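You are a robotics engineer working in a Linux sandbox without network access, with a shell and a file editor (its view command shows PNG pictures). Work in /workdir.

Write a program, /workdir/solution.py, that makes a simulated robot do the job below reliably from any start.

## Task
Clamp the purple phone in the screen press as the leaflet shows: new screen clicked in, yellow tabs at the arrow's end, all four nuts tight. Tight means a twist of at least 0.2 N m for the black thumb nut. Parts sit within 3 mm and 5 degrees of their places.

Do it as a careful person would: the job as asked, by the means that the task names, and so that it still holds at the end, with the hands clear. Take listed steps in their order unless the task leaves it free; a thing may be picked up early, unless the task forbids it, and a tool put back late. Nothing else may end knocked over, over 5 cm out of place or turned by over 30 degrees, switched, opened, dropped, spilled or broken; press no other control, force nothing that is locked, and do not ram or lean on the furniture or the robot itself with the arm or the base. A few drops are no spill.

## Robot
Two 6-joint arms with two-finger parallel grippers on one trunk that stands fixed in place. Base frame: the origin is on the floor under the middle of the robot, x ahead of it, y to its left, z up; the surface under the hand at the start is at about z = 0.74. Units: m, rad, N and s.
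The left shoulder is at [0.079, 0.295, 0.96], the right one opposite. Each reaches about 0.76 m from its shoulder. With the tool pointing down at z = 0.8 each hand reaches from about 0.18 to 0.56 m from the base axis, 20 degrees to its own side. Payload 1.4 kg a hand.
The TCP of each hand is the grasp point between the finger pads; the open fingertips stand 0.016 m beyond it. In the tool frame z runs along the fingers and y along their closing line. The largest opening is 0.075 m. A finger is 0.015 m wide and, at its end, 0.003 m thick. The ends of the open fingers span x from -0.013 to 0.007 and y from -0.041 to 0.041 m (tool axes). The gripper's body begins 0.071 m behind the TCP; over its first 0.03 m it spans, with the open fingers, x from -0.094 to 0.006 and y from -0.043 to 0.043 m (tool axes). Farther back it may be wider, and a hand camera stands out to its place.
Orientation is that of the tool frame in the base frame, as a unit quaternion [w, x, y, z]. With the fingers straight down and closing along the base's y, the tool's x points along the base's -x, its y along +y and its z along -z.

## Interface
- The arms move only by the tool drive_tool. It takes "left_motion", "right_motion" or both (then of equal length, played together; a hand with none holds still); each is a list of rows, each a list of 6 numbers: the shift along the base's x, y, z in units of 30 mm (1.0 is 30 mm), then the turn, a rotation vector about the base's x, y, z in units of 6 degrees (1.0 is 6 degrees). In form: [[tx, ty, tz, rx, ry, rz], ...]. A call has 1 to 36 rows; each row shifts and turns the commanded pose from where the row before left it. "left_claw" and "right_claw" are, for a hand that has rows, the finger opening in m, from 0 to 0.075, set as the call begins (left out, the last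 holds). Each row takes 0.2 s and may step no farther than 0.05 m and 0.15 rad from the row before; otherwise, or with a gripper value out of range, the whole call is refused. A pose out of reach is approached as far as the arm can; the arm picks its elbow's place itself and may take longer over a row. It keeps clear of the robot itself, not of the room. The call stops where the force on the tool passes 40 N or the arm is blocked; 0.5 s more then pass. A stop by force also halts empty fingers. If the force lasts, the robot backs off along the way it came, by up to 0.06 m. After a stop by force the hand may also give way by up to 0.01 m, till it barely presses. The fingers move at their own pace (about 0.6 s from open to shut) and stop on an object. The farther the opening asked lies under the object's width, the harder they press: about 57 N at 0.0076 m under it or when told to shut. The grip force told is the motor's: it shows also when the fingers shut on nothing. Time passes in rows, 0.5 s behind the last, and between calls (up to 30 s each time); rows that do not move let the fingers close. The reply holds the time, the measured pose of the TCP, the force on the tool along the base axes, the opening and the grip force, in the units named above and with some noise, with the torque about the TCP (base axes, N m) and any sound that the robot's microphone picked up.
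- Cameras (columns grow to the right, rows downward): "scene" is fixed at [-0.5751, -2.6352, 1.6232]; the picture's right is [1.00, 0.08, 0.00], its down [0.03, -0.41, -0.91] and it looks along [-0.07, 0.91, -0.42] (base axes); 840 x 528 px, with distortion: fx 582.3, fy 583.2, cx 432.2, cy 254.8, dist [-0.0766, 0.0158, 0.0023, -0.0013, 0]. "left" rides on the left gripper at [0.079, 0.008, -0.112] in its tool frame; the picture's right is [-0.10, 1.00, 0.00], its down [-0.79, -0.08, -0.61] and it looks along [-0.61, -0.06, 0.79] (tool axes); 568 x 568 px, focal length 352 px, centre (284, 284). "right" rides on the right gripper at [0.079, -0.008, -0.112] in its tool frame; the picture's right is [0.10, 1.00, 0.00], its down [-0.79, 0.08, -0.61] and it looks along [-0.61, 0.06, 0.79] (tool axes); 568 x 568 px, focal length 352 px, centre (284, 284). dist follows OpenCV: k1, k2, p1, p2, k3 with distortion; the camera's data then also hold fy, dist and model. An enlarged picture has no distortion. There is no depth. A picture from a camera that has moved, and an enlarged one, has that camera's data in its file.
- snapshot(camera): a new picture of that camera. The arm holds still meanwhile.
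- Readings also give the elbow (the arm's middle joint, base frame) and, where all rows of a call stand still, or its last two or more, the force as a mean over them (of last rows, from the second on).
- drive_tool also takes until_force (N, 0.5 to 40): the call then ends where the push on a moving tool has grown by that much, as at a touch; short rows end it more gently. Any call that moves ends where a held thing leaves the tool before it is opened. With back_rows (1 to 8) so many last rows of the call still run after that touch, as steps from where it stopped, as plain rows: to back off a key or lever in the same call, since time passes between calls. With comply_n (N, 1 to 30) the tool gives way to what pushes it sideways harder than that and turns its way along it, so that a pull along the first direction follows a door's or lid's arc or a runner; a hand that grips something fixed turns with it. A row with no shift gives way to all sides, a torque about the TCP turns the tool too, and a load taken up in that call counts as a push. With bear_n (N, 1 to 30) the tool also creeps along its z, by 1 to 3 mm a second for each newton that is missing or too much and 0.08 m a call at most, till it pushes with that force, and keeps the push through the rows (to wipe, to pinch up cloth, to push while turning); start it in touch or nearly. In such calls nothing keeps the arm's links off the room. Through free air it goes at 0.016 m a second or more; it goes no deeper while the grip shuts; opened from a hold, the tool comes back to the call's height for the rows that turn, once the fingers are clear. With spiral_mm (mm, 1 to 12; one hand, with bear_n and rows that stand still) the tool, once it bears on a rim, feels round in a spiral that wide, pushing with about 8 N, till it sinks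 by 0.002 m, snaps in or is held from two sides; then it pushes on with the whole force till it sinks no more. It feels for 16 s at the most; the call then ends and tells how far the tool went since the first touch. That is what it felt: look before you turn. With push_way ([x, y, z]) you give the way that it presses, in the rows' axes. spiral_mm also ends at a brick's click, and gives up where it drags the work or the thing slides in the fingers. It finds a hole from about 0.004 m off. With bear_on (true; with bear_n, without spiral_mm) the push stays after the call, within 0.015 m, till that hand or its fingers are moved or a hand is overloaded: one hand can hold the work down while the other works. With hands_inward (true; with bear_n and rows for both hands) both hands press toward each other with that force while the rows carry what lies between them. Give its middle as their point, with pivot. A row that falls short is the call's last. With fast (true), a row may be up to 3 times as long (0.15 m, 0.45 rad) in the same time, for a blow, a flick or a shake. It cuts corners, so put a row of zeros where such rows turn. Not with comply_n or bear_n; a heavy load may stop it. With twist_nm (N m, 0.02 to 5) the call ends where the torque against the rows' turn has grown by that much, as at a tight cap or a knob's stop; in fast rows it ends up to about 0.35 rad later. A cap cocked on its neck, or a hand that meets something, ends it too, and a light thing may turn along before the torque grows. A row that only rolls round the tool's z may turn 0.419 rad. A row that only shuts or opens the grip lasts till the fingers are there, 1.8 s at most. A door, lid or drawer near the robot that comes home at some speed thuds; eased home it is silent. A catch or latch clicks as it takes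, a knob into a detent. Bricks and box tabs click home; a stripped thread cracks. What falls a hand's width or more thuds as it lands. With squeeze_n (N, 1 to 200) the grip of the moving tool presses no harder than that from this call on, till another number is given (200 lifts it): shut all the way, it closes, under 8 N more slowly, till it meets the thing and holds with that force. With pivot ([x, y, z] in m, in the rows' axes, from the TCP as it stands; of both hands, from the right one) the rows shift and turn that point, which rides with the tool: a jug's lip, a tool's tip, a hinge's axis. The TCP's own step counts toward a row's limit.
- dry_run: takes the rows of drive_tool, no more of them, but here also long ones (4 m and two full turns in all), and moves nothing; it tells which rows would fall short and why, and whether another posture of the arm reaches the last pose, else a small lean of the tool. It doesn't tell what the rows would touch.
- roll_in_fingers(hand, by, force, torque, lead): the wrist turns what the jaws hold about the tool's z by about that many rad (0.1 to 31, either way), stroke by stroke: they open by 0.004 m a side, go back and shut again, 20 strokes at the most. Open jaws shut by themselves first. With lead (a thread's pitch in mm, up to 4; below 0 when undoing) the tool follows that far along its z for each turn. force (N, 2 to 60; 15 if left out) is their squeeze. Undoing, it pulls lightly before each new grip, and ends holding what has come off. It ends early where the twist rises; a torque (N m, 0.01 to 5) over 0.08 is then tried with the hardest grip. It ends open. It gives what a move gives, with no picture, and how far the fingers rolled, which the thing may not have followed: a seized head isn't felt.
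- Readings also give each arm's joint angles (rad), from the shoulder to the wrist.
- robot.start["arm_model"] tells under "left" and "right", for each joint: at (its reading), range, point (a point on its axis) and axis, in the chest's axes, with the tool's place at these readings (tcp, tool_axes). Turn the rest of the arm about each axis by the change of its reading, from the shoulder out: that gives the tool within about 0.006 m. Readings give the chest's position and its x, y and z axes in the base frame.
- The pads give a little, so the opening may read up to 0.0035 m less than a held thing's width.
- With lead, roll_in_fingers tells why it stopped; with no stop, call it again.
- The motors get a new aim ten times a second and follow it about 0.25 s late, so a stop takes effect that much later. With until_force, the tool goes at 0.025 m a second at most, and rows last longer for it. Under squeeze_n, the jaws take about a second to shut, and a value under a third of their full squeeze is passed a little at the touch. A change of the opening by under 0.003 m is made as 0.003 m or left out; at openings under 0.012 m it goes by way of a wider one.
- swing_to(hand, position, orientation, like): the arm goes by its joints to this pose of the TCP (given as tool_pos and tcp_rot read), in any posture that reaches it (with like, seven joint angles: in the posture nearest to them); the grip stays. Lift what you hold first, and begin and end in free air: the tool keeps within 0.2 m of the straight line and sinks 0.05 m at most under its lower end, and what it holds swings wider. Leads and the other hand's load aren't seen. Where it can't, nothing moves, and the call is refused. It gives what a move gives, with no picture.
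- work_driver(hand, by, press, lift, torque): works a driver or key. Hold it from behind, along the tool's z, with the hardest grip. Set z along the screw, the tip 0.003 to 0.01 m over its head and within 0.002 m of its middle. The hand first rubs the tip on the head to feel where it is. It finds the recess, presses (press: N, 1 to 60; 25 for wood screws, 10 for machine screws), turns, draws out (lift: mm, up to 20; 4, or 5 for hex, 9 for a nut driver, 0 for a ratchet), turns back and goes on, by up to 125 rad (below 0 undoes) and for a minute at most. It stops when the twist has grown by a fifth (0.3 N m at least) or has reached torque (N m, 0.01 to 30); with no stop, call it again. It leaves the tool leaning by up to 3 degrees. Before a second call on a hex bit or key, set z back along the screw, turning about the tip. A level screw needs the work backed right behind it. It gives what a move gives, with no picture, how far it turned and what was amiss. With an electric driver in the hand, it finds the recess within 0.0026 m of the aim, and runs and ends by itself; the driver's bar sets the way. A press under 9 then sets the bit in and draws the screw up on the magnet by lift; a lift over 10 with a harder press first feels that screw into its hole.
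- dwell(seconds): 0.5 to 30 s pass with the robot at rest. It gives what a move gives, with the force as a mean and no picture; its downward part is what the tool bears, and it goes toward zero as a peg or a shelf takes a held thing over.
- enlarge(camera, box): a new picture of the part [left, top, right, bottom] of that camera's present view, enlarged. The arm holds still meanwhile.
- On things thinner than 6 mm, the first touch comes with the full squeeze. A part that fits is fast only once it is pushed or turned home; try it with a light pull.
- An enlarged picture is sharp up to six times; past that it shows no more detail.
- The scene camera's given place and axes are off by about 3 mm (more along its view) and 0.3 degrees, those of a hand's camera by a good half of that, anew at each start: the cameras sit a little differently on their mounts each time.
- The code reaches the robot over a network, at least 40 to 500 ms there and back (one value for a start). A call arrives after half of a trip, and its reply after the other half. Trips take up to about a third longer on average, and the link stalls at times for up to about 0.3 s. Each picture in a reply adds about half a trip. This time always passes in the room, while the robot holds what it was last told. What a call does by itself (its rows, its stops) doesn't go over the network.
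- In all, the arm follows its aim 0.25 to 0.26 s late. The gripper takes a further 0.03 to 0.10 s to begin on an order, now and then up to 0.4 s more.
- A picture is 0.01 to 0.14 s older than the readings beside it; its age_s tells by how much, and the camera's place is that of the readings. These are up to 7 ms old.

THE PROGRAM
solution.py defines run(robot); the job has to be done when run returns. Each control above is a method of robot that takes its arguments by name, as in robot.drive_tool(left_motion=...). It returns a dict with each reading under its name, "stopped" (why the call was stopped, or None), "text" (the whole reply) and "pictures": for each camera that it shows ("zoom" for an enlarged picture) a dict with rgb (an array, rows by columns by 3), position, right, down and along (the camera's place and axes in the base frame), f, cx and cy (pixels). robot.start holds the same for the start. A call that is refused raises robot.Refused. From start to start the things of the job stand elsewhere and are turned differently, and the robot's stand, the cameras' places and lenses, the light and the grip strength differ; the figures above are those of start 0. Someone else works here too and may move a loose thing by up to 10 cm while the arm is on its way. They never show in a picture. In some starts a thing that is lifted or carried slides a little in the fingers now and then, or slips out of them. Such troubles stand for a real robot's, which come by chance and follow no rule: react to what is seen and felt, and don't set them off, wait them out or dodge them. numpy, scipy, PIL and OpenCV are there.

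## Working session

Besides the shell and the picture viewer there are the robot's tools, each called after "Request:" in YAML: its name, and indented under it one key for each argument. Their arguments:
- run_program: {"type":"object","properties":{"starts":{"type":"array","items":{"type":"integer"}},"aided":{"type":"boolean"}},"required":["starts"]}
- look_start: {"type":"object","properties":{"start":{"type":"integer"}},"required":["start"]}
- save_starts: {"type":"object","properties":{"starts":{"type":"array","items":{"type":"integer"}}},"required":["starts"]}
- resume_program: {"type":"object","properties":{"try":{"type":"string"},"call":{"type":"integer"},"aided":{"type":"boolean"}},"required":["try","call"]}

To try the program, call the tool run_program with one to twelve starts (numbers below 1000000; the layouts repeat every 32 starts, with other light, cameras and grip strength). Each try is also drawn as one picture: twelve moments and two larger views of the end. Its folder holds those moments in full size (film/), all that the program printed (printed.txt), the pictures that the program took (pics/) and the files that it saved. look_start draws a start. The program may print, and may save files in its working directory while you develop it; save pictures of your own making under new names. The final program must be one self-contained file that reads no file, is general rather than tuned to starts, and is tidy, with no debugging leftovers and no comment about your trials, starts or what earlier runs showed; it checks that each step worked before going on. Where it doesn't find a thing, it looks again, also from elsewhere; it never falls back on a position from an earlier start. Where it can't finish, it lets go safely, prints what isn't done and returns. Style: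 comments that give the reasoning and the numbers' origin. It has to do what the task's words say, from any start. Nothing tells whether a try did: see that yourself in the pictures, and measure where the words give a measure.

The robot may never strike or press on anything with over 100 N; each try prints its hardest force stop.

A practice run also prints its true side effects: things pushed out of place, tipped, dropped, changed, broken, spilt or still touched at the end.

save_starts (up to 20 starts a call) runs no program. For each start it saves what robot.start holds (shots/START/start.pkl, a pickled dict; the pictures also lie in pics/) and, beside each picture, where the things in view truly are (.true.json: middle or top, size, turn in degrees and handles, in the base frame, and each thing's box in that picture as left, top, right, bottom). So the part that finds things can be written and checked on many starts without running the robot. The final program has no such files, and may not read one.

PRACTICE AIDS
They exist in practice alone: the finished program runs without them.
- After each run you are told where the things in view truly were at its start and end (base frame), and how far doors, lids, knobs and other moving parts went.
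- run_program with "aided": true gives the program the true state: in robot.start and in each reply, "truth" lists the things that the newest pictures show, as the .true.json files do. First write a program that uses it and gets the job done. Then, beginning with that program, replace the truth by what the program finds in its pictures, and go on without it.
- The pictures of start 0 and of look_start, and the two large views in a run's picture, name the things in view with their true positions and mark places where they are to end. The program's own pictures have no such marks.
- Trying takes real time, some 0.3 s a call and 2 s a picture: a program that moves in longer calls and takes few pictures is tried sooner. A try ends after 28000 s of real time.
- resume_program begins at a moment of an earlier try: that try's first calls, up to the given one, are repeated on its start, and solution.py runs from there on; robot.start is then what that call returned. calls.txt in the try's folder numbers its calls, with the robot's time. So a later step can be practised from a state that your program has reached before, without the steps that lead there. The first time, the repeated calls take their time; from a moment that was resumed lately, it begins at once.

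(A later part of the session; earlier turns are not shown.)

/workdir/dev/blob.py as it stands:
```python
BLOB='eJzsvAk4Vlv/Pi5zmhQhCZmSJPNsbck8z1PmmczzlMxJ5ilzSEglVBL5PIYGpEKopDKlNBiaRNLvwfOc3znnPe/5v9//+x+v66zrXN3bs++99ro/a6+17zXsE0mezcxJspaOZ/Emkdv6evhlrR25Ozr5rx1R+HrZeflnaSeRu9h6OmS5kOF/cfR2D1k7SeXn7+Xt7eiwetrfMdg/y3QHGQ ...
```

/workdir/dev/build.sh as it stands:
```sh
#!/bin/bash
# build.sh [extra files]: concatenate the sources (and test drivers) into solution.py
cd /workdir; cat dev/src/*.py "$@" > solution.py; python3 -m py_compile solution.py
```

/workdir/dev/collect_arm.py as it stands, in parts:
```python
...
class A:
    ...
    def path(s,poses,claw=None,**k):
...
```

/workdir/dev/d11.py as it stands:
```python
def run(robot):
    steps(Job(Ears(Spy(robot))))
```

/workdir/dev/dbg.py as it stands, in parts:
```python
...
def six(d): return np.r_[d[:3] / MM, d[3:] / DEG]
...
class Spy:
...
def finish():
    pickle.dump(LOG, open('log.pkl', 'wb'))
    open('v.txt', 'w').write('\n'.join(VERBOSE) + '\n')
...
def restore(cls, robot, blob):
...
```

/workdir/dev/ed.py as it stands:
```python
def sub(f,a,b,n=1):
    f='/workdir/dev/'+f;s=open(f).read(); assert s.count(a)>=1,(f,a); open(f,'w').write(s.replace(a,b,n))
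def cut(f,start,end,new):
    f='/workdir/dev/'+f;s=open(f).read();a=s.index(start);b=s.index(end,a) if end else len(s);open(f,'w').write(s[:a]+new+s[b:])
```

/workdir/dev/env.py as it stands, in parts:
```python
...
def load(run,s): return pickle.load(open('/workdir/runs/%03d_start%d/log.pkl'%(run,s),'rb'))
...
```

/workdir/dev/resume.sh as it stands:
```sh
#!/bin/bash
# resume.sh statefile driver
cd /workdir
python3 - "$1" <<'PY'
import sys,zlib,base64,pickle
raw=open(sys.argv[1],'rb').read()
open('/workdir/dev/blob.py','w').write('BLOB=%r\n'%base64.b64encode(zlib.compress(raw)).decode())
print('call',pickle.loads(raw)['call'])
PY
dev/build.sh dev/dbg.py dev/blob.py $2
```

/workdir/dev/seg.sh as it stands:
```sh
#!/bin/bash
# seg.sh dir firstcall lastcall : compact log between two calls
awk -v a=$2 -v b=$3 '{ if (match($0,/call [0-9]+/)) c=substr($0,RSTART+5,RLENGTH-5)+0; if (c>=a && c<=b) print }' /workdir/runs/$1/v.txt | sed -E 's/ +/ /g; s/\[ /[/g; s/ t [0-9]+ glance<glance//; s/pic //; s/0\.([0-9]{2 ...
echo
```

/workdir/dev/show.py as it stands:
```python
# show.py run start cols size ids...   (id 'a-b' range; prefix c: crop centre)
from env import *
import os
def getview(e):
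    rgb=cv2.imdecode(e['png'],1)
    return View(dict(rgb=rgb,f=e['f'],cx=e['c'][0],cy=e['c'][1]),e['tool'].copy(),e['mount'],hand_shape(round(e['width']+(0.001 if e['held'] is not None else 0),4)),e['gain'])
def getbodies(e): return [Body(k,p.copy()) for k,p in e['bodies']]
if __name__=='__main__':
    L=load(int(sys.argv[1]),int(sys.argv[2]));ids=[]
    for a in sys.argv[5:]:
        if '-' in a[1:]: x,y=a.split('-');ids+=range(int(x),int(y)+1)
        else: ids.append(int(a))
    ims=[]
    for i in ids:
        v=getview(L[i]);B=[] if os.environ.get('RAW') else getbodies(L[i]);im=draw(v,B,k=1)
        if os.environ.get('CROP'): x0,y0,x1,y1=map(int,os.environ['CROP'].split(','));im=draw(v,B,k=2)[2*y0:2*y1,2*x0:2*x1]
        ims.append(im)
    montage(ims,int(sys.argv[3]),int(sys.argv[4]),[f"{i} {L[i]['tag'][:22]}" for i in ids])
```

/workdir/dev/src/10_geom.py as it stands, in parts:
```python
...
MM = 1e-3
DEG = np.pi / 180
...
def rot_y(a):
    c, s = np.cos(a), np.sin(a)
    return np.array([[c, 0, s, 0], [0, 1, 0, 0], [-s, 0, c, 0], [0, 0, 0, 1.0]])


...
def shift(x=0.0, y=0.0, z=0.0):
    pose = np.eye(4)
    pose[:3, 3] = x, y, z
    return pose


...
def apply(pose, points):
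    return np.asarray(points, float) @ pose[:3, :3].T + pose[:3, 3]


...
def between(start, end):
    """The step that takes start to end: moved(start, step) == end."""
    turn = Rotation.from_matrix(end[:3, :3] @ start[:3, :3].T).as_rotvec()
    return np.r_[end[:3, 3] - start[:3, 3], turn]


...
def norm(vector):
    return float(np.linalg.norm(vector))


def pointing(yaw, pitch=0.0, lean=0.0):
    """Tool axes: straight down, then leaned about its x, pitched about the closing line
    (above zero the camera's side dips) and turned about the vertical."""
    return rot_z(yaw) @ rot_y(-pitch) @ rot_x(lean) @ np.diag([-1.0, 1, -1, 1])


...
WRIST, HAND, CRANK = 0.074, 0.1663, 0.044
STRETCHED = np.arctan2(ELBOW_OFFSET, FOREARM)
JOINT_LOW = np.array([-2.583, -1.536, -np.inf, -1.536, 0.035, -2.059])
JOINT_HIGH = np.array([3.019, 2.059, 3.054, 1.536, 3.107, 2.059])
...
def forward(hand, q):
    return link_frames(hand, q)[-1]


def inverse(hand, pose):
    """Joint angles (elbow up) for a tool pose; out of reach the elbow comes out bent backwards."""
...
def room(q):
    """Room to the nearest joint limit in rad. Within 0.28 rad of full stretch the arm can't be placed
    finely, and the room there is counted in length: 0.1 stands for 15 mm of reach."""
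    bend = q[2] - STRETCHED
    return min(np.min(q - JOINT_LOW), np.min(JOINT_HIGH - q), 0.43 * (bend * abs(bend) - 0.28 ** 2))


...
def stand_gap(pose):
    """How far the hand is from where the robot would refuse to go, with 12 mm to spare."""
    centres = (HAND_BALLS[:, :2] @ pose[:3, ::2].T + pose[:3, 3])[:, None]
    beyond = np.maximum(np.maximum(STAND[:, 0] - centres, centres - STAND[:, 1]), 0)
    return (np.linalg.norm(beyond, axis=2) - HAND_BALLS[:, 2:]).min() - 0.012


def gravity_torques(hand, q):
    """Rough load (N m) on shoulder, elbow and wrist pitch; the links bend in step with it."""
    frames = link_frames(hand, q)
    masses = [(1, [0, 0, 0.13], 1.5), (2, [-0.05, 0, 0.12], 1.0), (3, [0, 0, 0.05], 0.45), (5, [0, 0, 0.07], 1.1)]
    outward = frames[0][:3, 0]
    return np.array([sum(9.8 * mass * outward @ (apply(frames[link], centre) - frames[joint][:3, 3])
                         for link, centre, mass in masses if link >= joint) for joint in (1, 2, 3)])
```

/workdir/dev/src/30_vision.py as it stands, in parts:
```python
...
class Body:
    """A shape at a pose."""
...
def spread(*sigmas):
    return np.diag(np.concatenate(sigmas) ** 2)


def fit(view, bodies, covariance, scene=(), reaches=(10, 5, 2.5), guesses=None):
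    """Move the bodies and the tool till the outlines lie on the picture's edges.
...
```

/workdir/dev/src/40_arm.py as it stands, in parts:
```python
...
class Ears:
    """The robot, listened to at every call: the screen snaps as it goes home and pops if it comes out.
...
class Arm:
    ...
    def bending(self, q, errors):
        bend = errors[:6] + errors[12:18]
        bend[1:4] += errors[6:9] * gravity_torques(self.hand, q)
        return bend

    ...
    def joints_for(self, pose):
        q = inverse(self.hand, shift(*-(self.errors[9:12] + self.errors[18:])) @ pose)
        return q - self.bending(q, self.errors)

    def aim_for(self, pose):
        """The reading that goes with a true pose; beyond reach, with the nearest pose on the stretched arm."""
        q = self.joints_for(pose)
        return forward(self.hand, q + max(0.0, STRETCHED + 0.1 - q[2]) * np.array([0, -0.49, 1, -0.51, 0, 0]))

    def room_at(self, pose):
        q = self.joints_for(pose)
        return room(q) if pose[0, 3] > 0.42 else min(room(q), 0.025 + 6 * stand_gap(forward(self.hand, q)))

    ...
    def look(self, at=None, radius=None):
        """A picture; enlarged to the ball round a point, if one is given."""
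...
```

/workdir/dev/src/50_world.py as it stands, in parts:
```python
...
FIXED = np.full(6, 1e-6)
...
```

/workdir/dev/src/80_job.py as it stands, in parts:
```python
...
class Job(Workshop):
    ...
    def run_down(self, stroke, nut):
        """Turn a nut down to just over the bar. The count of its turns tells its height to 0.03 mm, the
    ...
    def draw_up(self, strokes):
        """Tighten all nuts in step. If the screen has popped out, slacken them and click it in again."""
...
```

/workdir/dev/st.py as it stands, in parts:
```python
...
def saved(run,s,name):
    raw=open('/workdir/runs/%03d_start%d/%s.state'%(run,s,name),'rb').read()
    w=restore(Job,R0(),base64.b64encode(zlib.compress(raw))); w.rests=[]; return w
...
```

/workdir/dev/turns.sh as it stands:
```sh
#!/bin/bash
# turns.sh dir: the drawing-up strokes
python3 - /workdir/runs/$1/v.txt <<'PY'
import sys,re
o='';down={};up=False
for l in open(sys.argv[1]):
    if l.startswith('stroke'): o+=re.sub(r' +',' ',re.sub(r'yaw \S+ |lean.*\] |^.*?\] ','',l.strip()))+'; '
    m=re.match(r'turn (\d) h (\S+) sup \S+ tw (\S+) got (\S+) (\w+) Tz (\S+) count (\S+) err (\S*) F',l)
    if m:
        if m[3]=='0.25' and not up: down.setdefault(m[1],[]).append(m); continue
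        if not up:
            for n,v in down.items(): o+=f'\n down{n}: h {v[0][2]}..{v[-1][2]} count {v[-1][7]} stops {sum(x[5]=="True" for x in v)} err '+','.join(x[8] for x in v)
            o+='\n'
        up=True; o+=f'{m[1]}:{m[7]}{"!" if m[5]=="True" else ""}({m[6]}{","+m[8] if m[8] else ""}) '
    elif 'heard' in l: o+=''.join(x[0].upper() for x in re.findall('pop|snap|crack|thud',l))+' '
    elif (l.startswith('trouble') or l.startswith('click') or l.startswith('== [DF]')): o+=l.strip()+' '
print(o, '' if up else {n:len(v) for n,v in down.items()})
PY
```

Request:
resume_program:
  try: "065_start31"
  call: 773

```text
start 31: the program ran to its end; ended at 2008 s after 93 calls; force stops 0; side effects: none; picture: runs/068_start31/film.png
truly, at the start (base frame, m): screen press base middle [0.504, 0.241, 0.775], turned -94.0 degrees; purple phone middle [0.367, 0.535, 0.756], turned -94.0 degrees; yellow cushion pad middle [0.547, 0.523, 0.756], turned -94.0 degrees; pressure plate middle [0.543, -0.03, 0.757], turned -90.0 degrees; blue end stop middle [0.288, 0.219, 0.753], turned 2.0 degrees; red clamp bar middle [0.468, -0.03, 0.757], turned -90.0 degrees; blue end stop middle [0.385, 0.165, 0.753], turned 83.0 degrees; red clamp bar middle [0.413, -0.03, 0.757], turned -90.0 degrees; new black screen middle [0.457, 0.529, 0.753], turned -94.0 degrees; black thumb nut middle [0.314, 0.104, 0.748], turned 162.0 degrees; black thumb nut middle [0.267, 0.14, 0.748], turned 76.0 degrees; black thumb nut middle [0.37, -0.008, 0.753], turned 14.0 degrees; black thumb nut middle [0.416, -0.212, 0.748], turned -93.0 degrees; clamp rest middle [0.453, -0.03, 0.746], turned -90.0 degrees; phone rest middle [0.457, 0.529, 0.746], turned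 -94.0 degrees; leaflet middle [0.771, 0.232, 0.873], turned -82.0 degrees
truly, at the end (base frame, m): screen press base middle [0.504, 0.241, 0.775], turned -94.0 degrees; purple phone middle [0.502, 0.242, 0.766], turned -94.0 degrees; yellow cushion pad middle [0.502, 0.243, 0.774], turned 86.0 degrees; pressure plate middle [0.503, 0.242, 0.783], turned 86.0 degrees; blue end stop middle [0.498, 0.173, 0.769], turned -94.0 degrees; red clamp bar middle [0.506, 0.278, 0.793], turned -4.0 degrees; blue end stop middle [0.508, 0.31, 0.769], turned 85.0 degrees; red clamp bar middle [0.5, 0.206, 0.793], turned -5.0 degrees; black thumb nut middle [0.552, 0.274, 0.807], turned 91.0 degrees; black thumb nut middle [0.547, 0.202, 0.807], turned 83.0 degrees; black thumb nut middle [0.46, 0.281, 0.807], turned -80.0 degrees; black thumb nut middle [0.455, 0.209, 0.807], turned -127.0 degrees; leaflet middle [0.771, 0.232, 0.873], turned -82.0 degrees; phone rest middle [0.457, 0.529, 0.746], turned -94.0 degrees; clamp rest middle [0.453, -0.03, 0.746], turned -90.0 degrees; knurled thumb screw middle [0.458, -0.635, 0.783], turned -90.0 degrees
first [0. 0. 0. 0. 0. 0.] [0.04, 1.1, 0.0, 0.63, 1.24, 1.56, 0.19] [-11.5, 0.9, -1.6] 4,-24/0 4,-24/0 4,-21/0 4,-21/0 -0,-0/0 0,-0/0
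0 0 0.435 [-12.   1.  -1.   1.   3.   1.] [0.08, 0.63, 0.0, 1.45, 0.99, 1.58, -0.04] [5.2, 0.0, -0.5] 1,26/-0 1,25/-0 1,20/-1 -0,-0/-1 -0,0/-1 0,0/-1
0 0 0.53 [34. -4.  3.  0. -8.  0.] [0.07, 1.14, 0.0, 0.52, 1.21, 1.58, -0.05] [-14.6, 0.5, -4.7] 4,-48/3 -3,3/3 0,8/-1 1,11/-1 -0,-1/-1 0,-0/-1
0 0 0.435 [39. -4. -9.  0. -9.  0.] [0.08, 0.64, 0.0, 1.48, 0.74, 1.58, -0.04] [2.4, 0.7, 0.5] 0,0/-0 0,0/-0 0,0/-0 0,0/-0 0,0/-0 0,0/-0
0 0 0.53 [ 42.  -5.  -7.   0. -10.   1.] [0.07, 1.13, 0.0, 0.58, 1.13, 1.58, -0.05] [-9.3, 0.1, -0.3] -1,-21/-0 -2,-24/1 -0,-6/1 0,-0/1 -0,-0/1 0,0/1
90 0 0.435 [37. -2. -9. -9.  0. -0.] [0.12, 0.6, 0.0, 1.53, 0.87, 1.4, -1.56] [0.1, -0.7, 0.4] -0,-0/0 0,0/0 0,-0/0 -0,0/0 0,-0/0 0,-0/0
90 0 0.53 [ 36.  -2. -12.  -9.  -0.  -1.] [0.1, 1.06, 0.0, 0.71, 1.23, 1.4, -1.58] [-5.8, -0.3, -1.1] -0,0/0 -0,-0/0 -0,-0/0 -0,-0/0 -0,0/0 -0,0/0
0 10 0.435 [ 37.  -4. -11.   0.  -9.   0.] [0.08, 0.49, 0.0, 1.73, 0.47, 1.59, -0.05] [6.7, -0.3, 0.4] 0,-0/0 -0,-0/0 -0,-0/0 -0,0/0 0,0/0 -0,0/0
0 10 0.53 [38. -5. -8.  0. -9.  0.] [0.08, 0.86, 0.0, 1.11, 0.71, 1.59, -0.05] [-7.9, -0.2, -0.8] -0,-0/0 -0,-0/0 -0,-0/0 -0,-0/0 -0,0/0 -0,-0/0
0 -8 0.435 [ 39.  -5. -10.   1.  -9.   0.] [0.08, 0.78, 0.0, 1.25, 0.97, 1.58, -0.04] [7.2, -1.6, -1.6] 0,0/0 0,-0/-0 0,0/-0 -0,0/-0 0,0/-0 0,0/-0
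0 -8 0.49 [ 38.  -4. -10.   0.  -9.   1.] [0.07, 1.08, 0.0, 0.7, 1.22, 1.58, -0.04] [-10.0, 0.7, -0.9] -1,-24/0 -1,-12/1 -0,1/1 -0,-0/1 -0,-0/1 -0,-0/1
```

```bash
cd /workdir/dev; cat > t52.py <<'E'
from show import *
import re,os
for d in sorted(glob.glob('../runs/06[45]_start*')+glob.glob('../runs/055_start*')):
    r=int(os.path.basename(d)[:3]);s=int(d.split('start')[1]);L=load(r,s);V=open(d+'/v.txt').read().split('\n')
    info={};cur=None
    for l in V:
        m=re.match(r'\s+\[pic (\d+)',l)
        if m: cur=int(m[1]);info[cur]={}
        elif l.startswith('   tool') and cur is not None:
            info[cur]['c']=np.array(l.split('[')[1].split(']')[0].split(),float);info[cur]['n']=len(re.findall(r'\w:\d',l))
        elif l.startswith('caught up') and cur is not None: info[cur]['cu']=l.split()[2]+str(np.array(l.split('[')[1].split(']')[0].split(),float)[:2].round())
    low=[];bad=[];err={}
    for i,e in enumerate(L):
        h=e['hand'];q=e['reply'][h+'_joint angles'];rp=e['reply']
        w,x,y,z=rp[h+'_tcp_rot'];P=shift(*rp[h+'_tool_pos']);P[:3,:3]=Rotation.from_quat([x,y,z,w]).as_matrix()
        if i>20: err.setdefault(h,[]).append((inverse(h,e['tool'])-inverse(h,P))[1:4].sum()/DEG)
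        if 'c' not in info[i]: continue
        if q[3]<0.75: low.append(i)
        if info[i]['n']==0 and e['held'] is None or norm(info[i]['c'][:3])>5 or 'cu' in info[i]:
            bad.append(f"{i}{h[0]}(el{q[3]:.2f} ro{q[6]:.1f} n{info[i]['n']} {norm(info[i]['c'][:3]):.0f}{info[i].get('cu','')})")
    print(r,s,{h[0]:round(float(np.median(v)),1) for h,v in err.items()},'low',len(low),' '.join(bad[:9]))
E
python3 t52.py | cut -c1-330
```

```text
55 0 {'l': -3.3, 'r': 3.1} low 63 19l(el0.95 ro0.6 n1 1base[2. 1.]) 45l(el1.66 ro-1.9 n2 1screen[-5. -2.]) 83r(el0.96 ro0.5 n6 3base[1. 1.]) 84r(el0.98 ro0.5 n6 0base[-2.  2.]) 105l(el1.43 ro0.8 n0 0) 107l(el1.48 ro0.8 n0 0) 114l(el0.80 ro1.9 n0 0) 116l(el0.87 ro1.9 n0 0) 126l(el0.72 ro1.8 n0 0)
55 11 {'l': 5.1, 'r': 1.2} low 14 37l(el1.18 ro1.7 n2 1base[-5.  2.]) 55l(el1.25 ro1.7 n3 1base[1. 2.]) 59r(el0.81 ro1.8 n3 2plate[-1. -7.]) 101l(el1.79 ro0.7 n0 0) 103l(el1.83 ro0.7 n0 0) 112l(el0.81 ro1.4 n0 0) 114l(el0.92 ro1.4 n0 0) 123l(el1.16 ro1.5 n0 0) 125l(el1.22 ro1.6 n0 0)
55 2 {'l': 4.7, 'r': 1.3} low 11 69l(el1.98 ro-0.5 n0 0) 98l(el1.50 ro0.8 n0 0) 100r(el1.93 ro-1.9 n0 0) 102r(el1.97 ro-1.9 n0 0) 117l(el1.27 ro1.6 n0 0) 119l(el1.33 ro1.6 n0 0) 128l(el0.78 ro1.2 n0 0) 130l(el0.88 ro1.2 n0 0) 138l(el1.20 ro1.9 n0 0)
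55 23 {'l': -2.4, 'r': 1.9} low 15 17l(el1.59 ro0.5 n3 3base[-3. -4.]) 18l(el2.25 ro-0.5 n2 5stop[ 0. -6.]) 29l(el0.72 ro-1.2 n2 1base[-1. -3.])
55 25 {'l': 1.5} low 4 
55 29 {'l': 0.1} low 4 55l(el1.95 ro1.4 n1 0screen[-0.  3.]) 72l(el2.14 ro0.4 n1 0base[-6. -7.]) 73l(el2.12 ro0.4 n5 2base[7. 8.])
55 30 {'l': -1.8, 'r': 1.2} low 111 16l(el0.81 ro0.2 n1 2base[ 2. -1.]) 58l(el0.86 ro0.7 n1 0base[1. 3.]) 88r(el0.81 ro-0.0 n1 2plate[-9.  4.]) 96r(el1.02 ro0.3 n2 2base[1. 2.]) 111l(el0.71 ro-0.9 n5 0base[-1.  0.]) 149l(el0.89 ro1.7 n0 0) 151l(el0.89 ro1.7 n0 0) 177r(el1.91 ro-0.0 n0 0) 179r(el1.97 ro-0.0 n0 0)
55 6 {'l': -0.1, 'r': 0.5} low 2 73r(el0.79 ro-0.7 n2 2base[0. 1.]) 102l(el1.64 ro-1.2 n0 0) 126l(el2.04 ro0.9 n0 0) 133l(el0.82 ro1.1 n0 0) 135l(el0.91 ro1.1 n0 0) 142l(el0.89 ro-0.2 n0 0) 144l(el0.99 ro-0.2 n0 0)
55 7 {'l': 2.0, 'r': 4.0} low 165 32l(el0.94 ro0.5 n2 2base[2. 1.]) 45l(el1.51 ro-1.4 n3 1screen[ 1. -1.]) 53l(el0.68 ro1.8 n4 2base[-1.  3.]) 90l(el1.67 ro0.5 n6 1base[2. 3.]) 94l(el1.07 ro-1.7 n0 0) 96l(el1.11 ro-1.7 n0 0) 100l(el0.86 ro0.1 n5 1base[-1. -1.]) 104l(el0.85 ro1.7 n0 0) 106l(el0.86 ro1.7 n0 0)
55 9 {'l': -4.5, 'r': 2.5} low 1 58r(el1.06 ro-0.4 n3 3base[2. 0.]) 63l(el0.74 ro-0.9 n2 3bar[-0. -5.]) 97l(el0.84 ro-0.5 n0 0) 99l(el1.00 ro-0.5 n0 0) 108r(el1.18 ro0.1 n0 0) 110r(el1.29 ro0.1 n0 0)
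64 12 {'l': 0.8, 'r': 1.9} low 2 55r(el0.72 ro1.7 n3 2plate[-3. -3.]) 71r(el1.09 ro0.1 n6 1base[ 2. -0.]) 79r(el1.06 ro0.1 n7 2base[-1.  1.])
64 14 {'l': -1.3} low 0 57l(el0.77 ro-1.2 n3 2plate[1. 3.])
64 16 {'l': 1.9, 'r': 0.8} low 10 90r(el0.94 ro1.0 n6 1base[ 1. -2.])
64 17 {'l': 2.2, 'r': -2.1} low 1 40l(el1.34 ro-1.5 n2 1base[ 3. -2.]) 66r(el0.81 ro-0.5 n3 3base[0. 3.]) 67r(el0.83 ro-0.5 n2 2base[-1.  1.]) 68r(el0.83 ro-0.5 n2 2base[1. 0.]) 72l(el1.23 ro-1.4 n4 2plate[ 5. -1.]) 98l(el1.87 ro1.0 n0 0)
64 18 {'l': 1.5, 'r': 4.5} low 1 
64 20 {'l': 3.7, 'r': 1.7} low 1 62l(el1.57 ro-0.9 n3 0base[-0.  1.]) 80r(el0.80 ro0.6 n6 2base[ 2. -2.])
64 22 {'l': -0.3} low 4 80l(el2.08 ro0.3 n0 0)
64 23 {'l': -2.5, 'r': 1.8} low 16 18l(el1.59 ro0.5 n3 3base[-3. -4.]) 39l(el0.82 ro-1.3 n2 2base[-0. -2.]) 85r(el0.97 ro0.7 n1 1base[-1. -0.]) 105r(el0.76 ro-0.8 n7 0base[-1.  1.])
64 27 {'l': 1.7, 'r': 3.8} low 1 77l(el1.70 ro0.3 n6 1base[3. 2.]) 91l(el1.63 ro0.7 n0 0)
64 28 {'r': 3.1, 'l': -0.9} low 18 17r(el0.76 ro-1.2 n1 4stop[-1.  4.]) 82r(el0.79 ro0.6 n7 2base[-0.  1.]) 86l(el1.62 ro0.3 n7 1base[1. 3.])
64 29 {'l': 0.1, 'r': 2.2} low 10 53l(el1.95 ro1.4 n1 0screen[-0.  4.]) 66l(el2.13 ro0.4 n3 2base[ 0. -0.]) 69r(el0.81 ro0.1 n1 4plate[ 2. -2.]) 70r(el0.40 ro0.1 n4 5plate[-12.  -1.]) 75r(el0.87 ro-0.5 n3 2plate[-4. -5.]) 77r(el0.73 ro-0.5 n3 2plate[ 2. 10.])
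64 31 {'l': 7.2} low 10 55l(el0.77 ro0.9 n1 1pad[5. 6.]) 62l(el0.70 ro-1.0 n3 5plate[7. 2.]) 64l(el0.70 ro-1.0 n2 5) 75l(el0.65 ro-1.0 n2 5) 111l(el1.98 ro0.5 n0 0)
65 14 {'l': -1.3} low 2 58l(el0.79 ro-1.2 n3 2plate[ 2. -2.]) 101l(el1.83 ro0.7 n0 0) 103l(el1.88 ro0.7 n0 0) 111l(el0.74 ro-0.5 n0 0) 113l(el0.86 ro-0.5 n0 0) 117l(el1.71 ro-1.8 n4 1base[0. 4.])
65 31 {'l': 7.2} low 9 58l(el0.70 ro-1.0 n3 3plate[ 6. -4.]) 59l(el0.69 ro-1.0 n3 4plate[ 3. -4.]) 103l(el0.60 ro0.8 n7 3base[ 4. -1.]) 104l(el1.25 ro0.7 n0 0) 106l(el1.37 ro0.6 n0 0) 109l(el1.66 ro-1.6 n4 1base[-11.   2.]) 114l(el0.79 ro-0.2 n0 0) 116l(el0.93 ro-0.2 n0 0) 176l(el0.63 ro0.2 n0 0)
65 44 {'l': 0.8, 'r': 1.9} low 34 60r(el0.73 ro1.7 n3 2plate[-2. -3.]) 83l(el0.77 ro-0.6 n1 2bar[ 0. -3.]) 93l(el0.91 ro1.8 n0 0) 105l(el2.00 ro1.6 n0 0) 107l(el2.05 ro1.6 n0 0) 115l(el1.43 ro1.5 n0 0) 117l(el1.48 ro1.5 n0 0) 124l(el0.75 ro-0.3 n0 0) 126l(el0.94 ro-0.3 n0 0)
65 48 {'l': 2.0, 'r': 0.6} low 50 64r(el0.91 ro-1.5 n4 5plate[5. 0.]) 65r(el0.91 ro-1.5 n4 3plate[-3.  2.]) 78l(el1.72 ro-0.7 n3 2bar[-0. -6.]) 81l(el0.76 ro-0.0 n6 1base[ 3. -1.]) 89r(el0.92 ro1.0 n7 1base[ 0. -3.]) 94r(el0.97 ro1.0 n8 2base[0. 0.]) 95l(el0.85 ro2.0 n0 0) 97l(el0.92 ro1.9 n0 0) 105l(el0.84 ro-1.0 n0 0)
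65 49 {'l': 2.2, 'r': -2.0} low 23 67r(el0.84 ro-0.5 n2 1base[-0.  0.]) 92l(el1.85 ro1.0 n0 0) 94l(el1.91 ro1.0 n0 0) 104l(el1.53 ro0.9 n0 0) 106l(el1.57 ro0.9 n0 0) 120l(el2.01 ro-1.3 n0 0) 122l(el2.06 ro-1.3 n0 0) 129l(el1.56 ro1.7 n0 0) 131l(el1.59 ro1.7 n0 0)
65 50 {'l': 1.0, 'r': 4.4} low 0 
65 52 {'l': 3.6, 'r': 1.3} low 13 79r(el0.81 ro0.6 n6 3base[ 3. -0.]) 100l(el0.90 ro1.0 n0 0) 102l(el0.99 ro1.0 n0 0) 110r(el1.67 ro0.1 n0 0) 112r(el1.68 ro0.1 n0 0) 120l(el0.98 ro1.8 n0 0) 122l(el1.02 ro1.8 n0 0)
65 54 {'l': -0.4, 'r': 2.8} low 26 57l(el0.78 ro-0.8 n3 2plate[0. 1.]) 71l(el1.08 ro1.6 n3 1base[-0.  2.]) 93l(el2.07 ro0.3 n0 0) 95l(el2.13 ro0.3 n0 0) 104l(el0.93 ro0.9 n0 0) 111l(el1.59 ro0.9 n0 0) 113l(el1.64 ro0.9 n0 0) 122l(el0.74 ro1.9 n0 0) 124l(el0.75 ro1.9 n0 0)
65 55 {'l': -2.4, 'r': 1.6} low 21 17l(el0.99 ro0.5 n1 1base[ 1. -1.]) 18l(el1.59 ro0.5 n3 4base[-3. -6.]) 19l(el2.24 ro-0.5 n2 4stop[ 1. -6.]) 23l(el0.65 ro-1.3 n1 2base[ 2. -1.]) 59l(el1.52 ro0.5 n4 1base[1. 2.]) 63r(el0.64 ro-1.5 n3 4plate[-0.  3.]) 90r(el0.72 ro-0.8 n7 1base[-2.  2.]) 105l(el0.92 ro-0.3 n0 0) 107l(el0.96 ro-
65 59 {'l': 1.8, 'r': 3.6} low 14 54l(el0.74 ro0.3 n0 0) 87l(el1.62 ro0.8 n0 0) 89l(el1.69 ro0.8 n0 0) 96l(el0.82 ro1.6 n0 0) 98l(el0.94 ro1.6 n0 0) 108l(el1.24 ro1.7 n0 0) 110l(el1.31 ro1.7 n0 0) 118r(el2.67 ro0.1 n0 0) 120r(el2.70 ro0.1 n0 0)
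65 60 {'r': 3.3, 'l': -0.9} low 41 17r(el0.71 ro-1.2 n3 4stop[-2.  4.]) 39l(el1.18 ro-2.0 n3 2screen[-2. -2.]) 94l(el2.31 ro1.6 n1 0plate[ 6. -4.]) 114l(el1.66 ro0.3 n6 0base[2. 3.]) 115l(el1.66 ro0.3 n7 0base[-0. -1.]) 140l(el0.67 ro-1.9 n0 0) 142l(el0.78 ro-1.9 n0 0) 151l(el0.75 ro-0.4 n0 0) 153l(el0.91 ro-0.4 n0 0)
65 61 {'l': 0.0, 'r': 2.4} low 28 68l(el2.17 ro0.4 n1 0base[-4.  2.]) 69l(el2.20 ro0.4 n1 2base[-0.  0.]) 70l(el2.19 ro0.4 n3 1base[ 6. -4.]) 71l(el2.20 ro0.4 n2 1base[1. 1.]) 72l(el2.21 ro0.4 n2 1base[-2. -3.]) 74l(el2.20 ro0.4 n4 2base[4. 3.]) 76l(el2.23 ro0.4 n2 1base[ 1. -0.]) 79r(el0.81 ro0.1 n1 3plate[ 2. -2.]) 80r(el0.40 
```

```bash
cd /workdir/dev; cat > t53.py <<'E'
from show import *
L=load(65,31);e=L[176]
def solve(v,B,tool):
    best=None
    for a in np.arange(-14,15,2):
      for dx in (-0.01,0,0.01):
        pivot=apply(tool,[-CRANK,0,-0.24]); v.tool=shift(dx)@shift(*pivot)@rot_y(a*DEG)@shift(*-pivot)@tool
        bs=[Body(b.kind,b.pose.copy()) for b in B if b.kind in('base','bar','stop','nut')]
        fit(v,bs,spread(*[FIXED]*len(bs),np.full(3,.01),np.full(3,2*DEG)),reaches=(10,5,2.5))
        sc=sum(b.support*b.samples for b in bs)/(1+sum(b.samples for b in bs))
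        if best is None or sc>best[0]: best=(sc,v.tool)
    return best
B=getbodies(e)
import multiprocessing as mp
def one(k):
    v=getview(e); v.rgb=cv2.imread(f'../runs/067_start31/pics/{k}_left.png')[...,::-1].astype(np.float32)*np.float32(e['gain'])
    sc,t=solve(v,B,e['tool']); return k,round(sc,2),(between(e['tool'],t)*[1e3,1e3,1e3,57.3,57.3,57.3]).round(1)
for r in mp.Pool(2).map(one,[840,842,844,849]): print(r)
E
ls ../runs/067_start31/pics | tail -4; python3 t53.py
```

```text
848_left.json
848_left.png
849_left.json
849_left.png
(840, 0.11, array([ 8.6, -2.2, -1.9,  4.2,  0.1,  0.8]))
(842, 0.3, array([ 23.3,  -4.2, -11.7,   0.8,  -3.1,   0.1]))
(844, 0.74, array([-8.6, -1.9, -4.6,  0.1, -0.3, -0.3]))
(849, 0.74, array([-8.4, -1.8, -4.5,  0.1, -0.3, -0.2]))
```

```bash
cd /workdir; cat > dev/d13.py <<'E'
def run(robot):
    w = restore(Job, Ears(Spy(robot)), BLOB); a = w.arms['left']; a.reply = robot.start; first = a.reading; total = np.zeros(3); D = []
    def watch(tag, n=5):
        last = None; out = []
        r = a.reply
        for k in range(n):
            p = robot.snapshot(camera='left')['pictures']['left']
            g = np.float32(p['rgb'][:190].mean(-1)); g = np.log(g + 10)
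            if last is not None:
                d = cv2.phaseCorrelate(last.copy(), g.copy(), cv2.createHanningWindow(g.shape[::-1], cv2.CV_32F))[0]
                out.append(f"{d[1]:.0f}")
            last = g
        a.reply = robot.dwell(seconds=1.0); v = a.look()
        print(tag, six(between(shift(*total) @ first, a.reading))[[0, 2, 4]].round(), np.round(r['left_joint angles'], 2)[[1, 3, 4]].tolist(), r['left_force'][0], ' '.join(out), r['stopped'] or '', [l[:80] for l in r['text'].split('\n') if 'short' in l])
    watch('first')
    for dx, n in [(-15, 2)] * 5 + [(15, 2)] * 5 + [(-100, 10), (100, 10), (-100, 30), (100, 30)]:
        total[0] += dx * MM
        a.reply = robot.drive_tool(left_motion=[[round(dx / n / 30, 3), 0, 0, 0, 0, 0]] * n)
        watch(f'{total[0]/MM:.0f}')
    finish()
E
dev/resume.sh runs/065_start31/nut.state dev/d13.py
```

```text
call 400
```

Request:
resume_program:
  try: "065_start31"
  call: 773

```text
start 31: the program ran to its end; ended at 2032 s after 119 calls; force stops 0; side effects: none; picture: runs/069_start31/film.png
truly, at the start (base frame, m): screen press base middle [0.504, 0.241, 0.775], turned -94.0 degrees; purple phone middle [0.367, 0.535, 0.756], turned -94.0 degrees; yellow cushion pad middle [0.547, 0.523, 0.756], turned -94.0 degrees; pressure plate middle [0.543, -0.03, 0.757], turned -90.0 degrees; blue end stop middle [0.288, 0.219, 0.753], turned 2.0 degrees; red clamp bar middle [0.468, -0.03, 0.757], turned -90.0 degrees; blue end stop middle [0.385, 0.165, 0.753], turned 83.0 degrees; red clamp bar middle [0.413, -0.03, 0.757], turned -90.0 degrees; new black screen middle [0.457, 0.529, 0.753], turned -94.0 degrees; black thumb nut middle [0.314, 0.104, 0.748], turned 162.0 degrees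; black thumb nut middle [0.267, 0.14, 0.748], turned 76.0 degrees; black thumb nut middle [0.37, -0.008, 0.753], turned 14.0 degrees; black thumb nut middle [0.416, -0.212, 0.748], turned -93.0 degrees; clamp rest middle [0.453, -0.03, 0.746], turned -90.0 degrees; phone rest middle [0.457, 0.529, 0.746], turned -94.0 degrees; leaflet middle [0.771, 0.232, 0.873], turned -82.0 degrees
truly, at the end (base frame, m): screen press base middle [0.504, 0.241, 0.775], turned -94.0 degrees; yellow cushion pad middle [0.502, 0.243, 0.774], turned 86.0 degrees; pressure plate middle [0.503, 0.242, 0.783], turned 86.0 degrees; blue end stop middle [0.498, 0.173, 0.769], turned -94.0 degrees; red clamp bar middle [0.506, 0.278, 0.793], turned -4.0 degrees; blue end stop middle [0.508, 0.31, 0.769], turned 85.0 degrees; red clamp bar middle [0.5, 0.206, 0.793], turned -5.0 degrees; black thumb nut middle [0.552, 0.274, 0.807], turned 91.0 degrees; black thumb nut middle [0.547, 0.202, 0.807], turned 83.0 degrees; leaflet middle [0.771, 0.232, 0.873], turned -82.0 degrees; phone rest middle [0.457, 0.529, 0.746], turned -94.0 degrees; clamp rest middle [0.453, -0.03, 0.746], turned -90.0 degrees; knurled thumb screw middle [0.458, -0.635, 0.783], turned -90.0 degrees; screw stand middle [0.538, -0.49, 0.746], turned -90.0 degrees; yellow rear shell middle [0.458, -0.69, 0.771], turned -90.0 degrees; rugged cellphone middle [0.458, -0.69, 0.766], turned -90.0 degrees
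first [ 3. -1. -0.] [1.1, 0.63, 1.24] -11.5 -24 -24 -21 -21  []
-15 [-12.  -4.   4.] [1.0, 0.84, 1.2] 10.4 -2 22 25 5  []
-30 [-13.  -3.   4.] [0.91, 1.0, 1.12] 7.6 1 0 0 -0  []
-45 [-13.  -3.   4.] [0.83, 1.15, 1.05] 7.8 0 0 0 0  []
-60 [-14.  -3.   4.] [0.76, 1.27, 1.0] 7.7 0 0 0 0  []
-75 [-13.  -3.   3.] [0.7, 1.38, 0.96] 2.8 -0 -0 -0 -0  []
-60 [-12.   0.   3.] [0.75, 1.27, 0.99] -6.9 -0 -0 -0 -0  []
-45 [-11.  -1.   3.] [0.82, 1.16, 1.04] -8.4 -0 -0 -0 -0  []
-30 [-11.  -0.   3.] [0.9, 1.01, 1.11] -7.9 -0 -0 -0 -0  []
-15 [-11.  -1.   3.] [0.99, 0.85, 1.18] -9.4 -1 -0 -0 -0  []
0 [ 5. -1. -1.] [1.1, 0.62, 1.25] -11.0 -12 -21 -22 -6  []
-100 [-13.  -3.   4.] [0.6, 1.52, 0.9] 6.1 32 28 28 19  []
0 [ 7. -1. -1.] [1.1, 0.62, 1.27] -10.0 -6 -16 -23 -23  []
-100 [-12.  -2.   4.] [0.6, 1.52, 0.9] 6.1 0 0 -0 0  []
0 [ 6. -1. -1.] [1.11, 0.62, 1.23] -12.8 -20 -19 -0 -0  []
```

```bash
cd /workdir/dev; grep -n "room" src/*.py | cut -c1-170; cat src/60_plan.py | sed -n '/^class Planner/,$p'
```

```text
src/10_geom.py:149:def room(q):
src/10_geom.py:151:    finely, and the room there is counted in length: 0.1 stands for 15 mm of reach."""
src/40_arm.py:108:    def room_at(self, pose):
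src/40_arm.py:110:        return room(q) if pose[0, 3] > 0.42 else min(room(q), 0.025 + 6 * stand_gap(forward(self.hand, q)))
src/40_arm.py:212:        return max(tried, key=lambda lean: min(self.room_at(lean @ inv(load)), 0.02))
src/60_plan.py:97:def headroom(arm, pose, lift):
src/60_plan.py:98:    """Joint room at a pose and on the way straight up from it; the very top may be all but out of reach."""
src/60_plan.py:99:    return min(arm.room_at(pose), arm.room_at(raised(pose, lift)) + 0.02)
src/60_plan.py:110:    joints = headroom(arm, pose, lift)
src/60_plan.py:239:        free = [headroom(arm, pose, 0.018) > 0.05 and clearance(pose, grasp.before, obstacles) > 0.005
src/70_hands.py:109:        return next((pose for pose in tried if arm.room_at(pose) > 0.06), max(tried, key=arm.room_at))
src/70_hands.py:366:            if arm.room_at(wanted() @ inv(arm.in_hand)) < -0.02 or not arm.settle(wanted() @ inv(arm.in_hand)):
src/80_job.py:314:        cost, arm, tips = min(options, key=lambda item: item[0] - 0.5 * min(item[1].room_at(body.pose @ item[2]), 0.6))
class Planner:
    """Plans carries of one kind of thing among given obstacles. Targets are (cost, pose), cheapest first.
    Tool poses like those that have failed cost extra."""

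    def __init__(self, arms, kind, obstacles, failed=()):
        self.arms, self.kind, self.obstacles, self.failed, self.known = arms, kind, obstacles, failed, {}

    def strain(self, arm, pose, opening, lift):
        key = (arm.hand, opening, lift, np.rint(pose * 2e3).astype(int).tobytes())
            alike = sum(norm(between(pose, other) / ALIKE) < 1 for other in self.failed)
            self.known[key] = strain(arm, pose, opening, lift, self.obstacles) + 1.5 * alike

    def taking(self, arm, grasp, pose):
        return grasp.cost + self.strain(arm, pose @ grasp.approach, grasp.before, 0.015)

    def direct(self, start, targets, lift, limit=np.inf):
        best = Way(limit)
        for grasp, arm in product(grasps(self.kind, start), self.arms if targets else []):
            if grasp.cost + targets[0][0] >= best.cost:
                break
            taking = self.taking(arm, grasp, start)
            for index, (cost, target) in enumerate(targets):
                if taking + cost >= best.cost:
                    break
                cost += taking + self.strain(arm, target @ grasp.pose, grasp.after, lift)
                if cost < best.cost:
                    best = Way(cost, arm, grasp, index, target)
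        return best

    def endings(self, start, targets, lift, count=6):
        """The cheapest few (cost, arm, grasp) that serve at a target."""
        found = []
        for grasp, arm in product(grasps(self.kind, start), self.arms):
            if len(found) == count and grasp.cost >= found[-1][0]:
                break
            if grasp.approach is grasp.pose:
                cost = min(cost + self.strain(arm, target @ grasp.pose, grasp.after, lift) for cost, target in targets)
                if np.isfinite(cost):
                    found = sorted(found + [(cost + grasp.cost, arm, grasp)], key=lambda item: item[0])[:count]
        return found

    def relayed(self, start, spots, targets, lift, limit=np.inf):
        """The first of two carries: to a spot from which the thing can be brought to a target."""
        endings, priced = self.endings(spots[0][1], targets, lift) if spots else [], []
        for cost, spot in spots if endings else []:
            cost += min(ending - grasp.cost + self.taking(arm, grasp, spot) for ending, arm, grasp in endings)
            if cost < limit:
                priced.append((cost, spot))
            if len(priced) == 250:
                break
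        return self.direct(start, sorted(priced, key=lambda spot: spot[0]), 0.015, limit)


# How a hand works a nut: with this grasp it turns from the yaw first to the yaw last (base's axes).
Stroke = namedtuple("Stroke", "arm grasp first last")


def best_stroke(arms, seat, obstacles):
    """The longest stroke round a stud. Far ones are reached only with the hand pitched, which shortens it."""
    best, best_worth, step = None, 0.0, 5 * DEG
    for pitch, arm in product((0, 10, -10, 20, -20, 30, 35, 40, 45, 50), arms):
        grasp = round_grasp("nut", 0.0, pitch * DEG)
        if LONGEST_STROKE - abs(pitch) * DEG <= best_worth:
            break
        # Counted from the yaw at which the roll joint is farthest out of its range.
        yaws = np.arctan2(*(swivel_axis(arm.hand) - seat[:3, 3])[1::-1]) - yaw_of(seat) + np.arange(72) * step
        poses = [seat @ rot_z(yaw) @ grasp.pose for yaw in yaws]
        free = [headroom(arm, pose, 0.018) > 0.05 and clearance(pose, grasp.before, obstacles) > 0.005
                for pose in poses]
        edges = np.flatnonzero(np.diff(np.r_[0, free, 0])).reshape(-1, 2)
        for low, high in yaws[edges - [0, 1]]:
            length = min(high - low, LONGEST_STROKE)
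            if length - abs(pitch) * DEG * min(1, length / np.pi) > best_worth:
                best_worth = length - abs(pitch) * DEG * min(1, length / np.pi)
                best = Stroke(arm, grasp, (high + low + length) / 2, (high + low - length) / 2)
    return best
```

```bash
cd /workdir/dev; cat > p59.py <<'E'
from ed import *
sub('src/10_geom.py','''def room(q):
    """Room to the nearest joint limit in rad. Within 0.28 rad of full stretch the arm can't be placed
    finely, and the room there is counted in length: 0.1 stands for 15 mm of reach."""
    bend = q[2] - STRETCHED
    return min(np.min(q - JOINT_LOW), np.min(JOINT_HIGH - q), 0.43 * (bend * abs(bend) - 0.28 ** 2))
''','''def room(q, shorter):
    """Room to the nearest joint limit in rad, for an arm whose reach is shorter by so much (m). Within 0.28 rad of
    full stretch the arm can't be placed finely, and the room there is counted in length: 0.1 stands for 15 mm."""
    bend = q[2] - STRETCHED
    return min(np.min(q - JOINT_LOW), np.min(JOINT_HIGH - q), 0.43 * (bend * abs(bend) - 0.28 ** 2) - shorter / 0.15)
''')
sub('src/40_arm.py','''        q = self.joints_for(pose)
        return room(q) if pose[0, 3] > 0.42 else min(room(q), 0.025 + 6 * stand_gap(forward(self.hand, q)))
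''','''        """A hand that truly points further in than it reads has its wrist further out; past 15 mm that costs reach."""
        q = self.joints_for(pose)
        inward = np.sum(inverse(self.hand, pose)[1:4] - q[1:4])
        joints = room(q, max(0.0, (WRIST + HAND) * inward - 0.015))
        return joints if pose[0, 3] > 0.42 else min(joints, 0.025 + 6 * stand_gap(forward(self.hand, q)))
''')
sub('src/40_arm.py','''        inward = np.sum(inverse(self.hand, pose)[1:4] - q[1:4])
''','''        inward = self.errors[1:4].sum() + self.errors[6:9] @ TYPICAL_LOAD
''')
E
python3 - <<'E'
from show import *
from st import saved
for r,s in ((65,31),(55,11),(65,52)):
    w=saved(r,s,'survey');a=w.arms['left'];w2=saved(r,s,'nut');a2=w2.arms['left']
    P=shift(.53,.29,.82)@pointing(0,0);q=a.joints_for(P)
    print(s,gravity_torques('left',q),(a.errors[:12]/DEG).round(2),a.bending(q,a.errors)[1:4].sum()/DEG,a2.bending(q,a2.errors)[1:4].sum()/DEG)
import timeit;print(timeit.timeit(lambda:a.room_at(P),number=300)/300,timeit.timeit(lambda:a.bending(q,a.errors),number=300)/300)
E
```

```text
31 [13.    5.32  0.23] [-2.23 -0.03  0.25  6.23  0.62  5.06  0.08  0.01  0.01  0.12  0.24  0.04] 7.502493195582438 7.34599909796082
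11 [12.99  5.25  0.16] [-1.09 -0.32  0.18  4.54 -0.38 -1.28  0.06  0.02  0.02  0.08  0.02 -0.03] 5.218744570007918 5.199101116853389
52 [12.98  5.21  0.12] [-1.   -1.19  0.94  2.86  0.43 -0.64  0.08  0.02 -0.    0.06  0.08  0.04] 3.738642996794052 4.045842655915732
0.00015729885667193835 0.00010130072667379863
```

```bash
cd /workdir/dev; python3 - <<'E'
s=open('p59.py').read()
s=s[:s.index("sub('src/40_arm.py','''        inward = np.sum")]
s=s.replace('''        inward = np.sum(inverse(self.hand, pose)[1:4] - q[1:4])
        joints = room(q, max(0.0, (WRIST + HAND) * inward - 0.015))
''','''        joints = room(q, max(0.0, (WRIST + HAND) * self.errors[1:4].sum() - 0.012))
''').replace('past 15 mm that costs','past 12 mm that costs')
s+='''
sub('src/80_job.py','self.run_down(strokes[nut], nut), 3,','self.run_down(strokes[nut], nut), 5,')
sub('src/80_job.py','self.draw_up(strokes), 3,','self.draw_up(strokes), 6,')
'''
open('p59.py','w').write(s)
E
python3 p59.py; cd ..; dev/build.sh dev/dbg.py dev/d11.py; cd dev; for x in "48 395 402" "49 50 54" "49 285 292" "54 210 218" "59 167 171" "61 300 308"; do set -- $x; echo "== $x"; ./seg.sh 065_start$1 $2 $3 260 | tail -4; done
```

```text
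== 48 395 402
 [110 call 396]; tool [-0.2 -0.7 1.3 0. -0.1 -0.1] stop:.99 bar:1.00 bar:1.00 plate:1.00 held .97 [0. -0. 0. 0. 0. -0.]
[111 call 398]; tool [-0.2 -0. -0.1 0. 0.1 0. ] stop:.96 bar:1.00 bar:.99 plate:1.00 held .94 [0. -0. 0. 0. 0. -0.]
[112 call 400]; tool [0.2 0.2 0.5 -0. -0. 0. ] stop:.94 bar:1.00 bar:.97 plate:1.00 held .90 [0. -0. 0. 0. 0. -0.]; trouble 400 the base is not where it was; 

== 49 50 54
 [19 call 51]; tool [-0.3 0.2 -0.6 -0. 0.1 0.1] phone:.59 stop:1.00 base:.80 held .98 [-0. -0. 0. 0. -0. -0.]; take stop True; call 53 drive_tool  in row 12 (left hand): the held thing left the tool; the commanded pose is now the []; trouble 53 the stop is not

== 49 285 292
 [79 call 286]; tool [-0.1 0.2 -0.5 0. 0. 0. ] bar:.94; settle left [0.1 0.7 0.3 -0.1 0.1 0.1] F [-5. 4. 0.3]; grip left 0.0 -> 0.0192 34.4 F [1. -0.7 1.2]
[80 call 290]; tool [0. 0. 0. 0. 0. 0.] held .92 [0. -0. -0.5 0. -0.1 0.1]; take bar True; call 291 drive_tool  in row 6 (left hand): the held thing left the tool; the commanded pose is now the []; trouble 291 the bar is not where it was; misfit bar [223.4 3. 

== 54 210 218
 [57 call 212]; caught up plate [0.1 0.9 0. -0. -0. -0.7]; tool [0.4 0.9 -2. 0.1 0. 0.1] bar:.87 bar:1.00 plate:.76; settle left [0.2 -1.4 2.1 -0.1 -0.1 -0.5] F [-10. 3.9 2. ]; grip left 0.0 -> 0.0564 51.7 F [-4.8 1.6 1.1]
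[58 call 216]; tool [-0.3 1. -2.8 0.2 0.2 0.1] bar:.91 bar:.91 held .81 [-2.3 -0.2 0.1 -0.4 -0.2 -0.5]; take plate True; call 217 drive_tool  in row 2 (left hand): the held thing left the tool; the commanded pose is now the []; trouble 217 the plate is not whe

== 59 167 171
 [53 call 167]; tool [-0.2 0.2 -1.3 0. 0.1 0. ] pad:.99 base:.84 stop:.87 stop:.97; misfit pad [0.6 -0.1] [0.3 -0.2 -0.4 0.2 0.2 0.2]; sits pad True .99; == saved pad at call 167; misfit plate [322.3 -26.6] [163.2 -151.6 -26.8 -0.1 -0.2 -102.1]; misfit plate [
[54 call 170]; tool [0. 0. 0. 0. 0. 0.] ; trouble 170 the plate is not where it was; grip left 0.075 -> 0.0749 0.0 F [-6.5 4. -0.4]; 

== 61 300 308
 [80 call 307]; tool [0. 0. 0. 0. 0. 0.] ; trouble 307 the plate is not where it was; grip right 0.075 -> 0.075 0.1 F [6.3 2.6 -1.8]; 
```

```bash
cd /workdir/dev; ./turns.sh 065_start55 | cut -c1-1500; grep -n "heard" ../runs/065_start55/v.txt; sed -n 1112,1120p ../runs/065_start55/calls.txt; grep -h "heard" ../runs/0[56]*/v.txt | sed 's/.*heard/heard/' | sort | uniq -c; ./seg.sh 065_start60 118 175 230 | head -24
```

```text
S click True left pitch 40 130; left pitch 10 200; left pitch 20 150; left pitch -0 200; 
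 down2: h 5.15..-0.23 count 2140 stops 0 err ,,,,,,,,,,,,,,,,
 down1: h 4.91..-0.86 count 2139 stops 0 err ,,,,,,,,,,
 down0: h 4.68..-0.63 count 2139 stops 0 err ,,,,,,,,,,,,,,
 down3: h 4.11..-0.98 count 2139 stops 0 err ,,,,,,,,,,
3:2168(0.07) 0:2169(0.11) 1:2169(0.09) 2:2169(0.06) 3:2196(0.16) 1:2196(0.3) 0:2197(0.23) 2:2198(0.26) 3:2224(0.3) 1:2224(0.35) 0:2225(0.28) 2:2226(0.26) 1:2243!(-0.14) 3:2252(0.33) 0:2253(0.37) S 2:2255(0.2) 1:2270(0.32) 3:2279(0.26) 0:2282(0.23) 2:2284(0.26) 1:2298(0.45) 3:2307(0.4) 0:2310(0.36) 2:2311!(-0.18) 1:2319!(-0.05) 3:2334(0.48) 0:2338(0.37) 2:2334!(-0.05) 1:2336!(-0.06) 3:2360(0.46) 2:2350!(-0.28) 0:2365(0.42) P S 1:2340!(-0.04) 2:2364!(-0.25) 3:2377!(-0.06) 0:2367!(-0.16)  
257:  call 202 drive_tool stopped  ['heard: snap']
1213:  call 1117 drive_tool stopped  ['heard: snap']
1359:  call 1329 drive_tool stopped  ['heard: pop']
1363:  call 1336 drive_tool stopped  ['heard: snap']
1112 2584.9 s drive_tool
1113 2585.0 s snapshot
1114 2588.6 s drive_tool
1115 2591.4 s drive_tool
1116 2591.5 s snapshot
1117 2595.2 s drive_tool
1118 2596.3 s dwell
1119 2599.2 s drive_tool
1120 2600.2 s drive_tool
     71 heard: pop']
    108 heard: snap']
      1 heard: thud']
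 [41 call 122]; tool [0.2 0.3 -0.5 0.1 -0. -0. ] pad:1.00 held .94 [-0.1 -0.2 -0.3 0. -0.1 0.1]; take screen True
[42 call 125]; tool [0. 0.2 -0.4 0.2 -0. -0.1] phone:.91 base:.78 stop:.55 held .90 [1.5 -0.1 3. 1.4 -0.2 -0.7]; settle left [0.5 0.1 1.1 0. -0.1 0.1] F [-6.3 0.4 -0.1]
[43 call 132]; tool [-0.2 0.1 -0.8 0.1 0. -0. ] phone:.82 stop:1.00 base:.79 held .87 [-0. -0. -0. 0. 0. -0.]; misfit screen [0.4 0.6] [0.1 0.3 0.3 0.2 -0.1 0.1]; settle left [-0. -0.4 1.1 -0.2 0.1 0.1] F [-5.7 0.4 -0.7]
[44 call 135]; tool [0.4 1.7 -0.1 0.1 0. 0.2] stop:1.00 base:.69 stop:.79 held 1.00 [-0.2 0.1 0.7 0.3 0.7 -0.4]; misfit screen [1.8 2.1] [0.6 1.2 1.3 0.6 0.5 0.5]; settle left [1.4 -0.3 0.6 -0.1 -0.2 -0. ] F [-5.7 0.5 -0.2]
[45 call 146]; tool [-0. 1.2 -0.4 0.1 0.2 0.2] phone:.73 stop:.94 base:.69 stop:.61 held 1.00 [0. -0. 0. 0. 0. -0.]; misfit screen [2.2 0.4] [1.4 1.2 0.3 -0. 0. 0.3]; settle left [0.9 -0.3 0.4 -0.1 -0.2 -0. ] F [-6. 1.8 0. ]
[46 call 154]; tool [0.1 1.1 -0.1 0.1 0.1 0.2] phone:.74 stop:.94 base:.72 stop:.68 held 1.00 [0. -0. 0. 0. -0. -0.]; misfit screen [2. 0.4] [1.4 0.9 0.3 0. -0.1 0.3]; settle left [0.8 -0.2 1. -0.1 -0.3 -0.1] F [-1.3 -0.5 0.1]
[47 call 162]; tool [0. 0.8 -0.2 0.1 0.1 0.1] stop:.96 base:.73 stop:.74 held 1.00 [0. -0. 0. 0. -0. -0.]; misfit screen [1.4 0.9] [1.1 0.7 0.8 0. -0.2 0.1]; settle left [1. 0.1 0.1 -0.1 -0.3 -0.1] F [8. -1.6 1.6]
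[48 call 169]; tool [0. 0.7 -0.3 0.1 0. 0. ] phone:.79 stop:.98 base:.70 stop:.72 held 1.00 [0. -0. 0. 0. -0. -0.]; misfit screen [1.7 -0.1] [1.3 1. -0.3 0.1 -0.3 -0.1]; settle left [-1.7 -0.7 0.5 -0.2 0.4 0.3] F [5.5 0.6 5.4]; 
```

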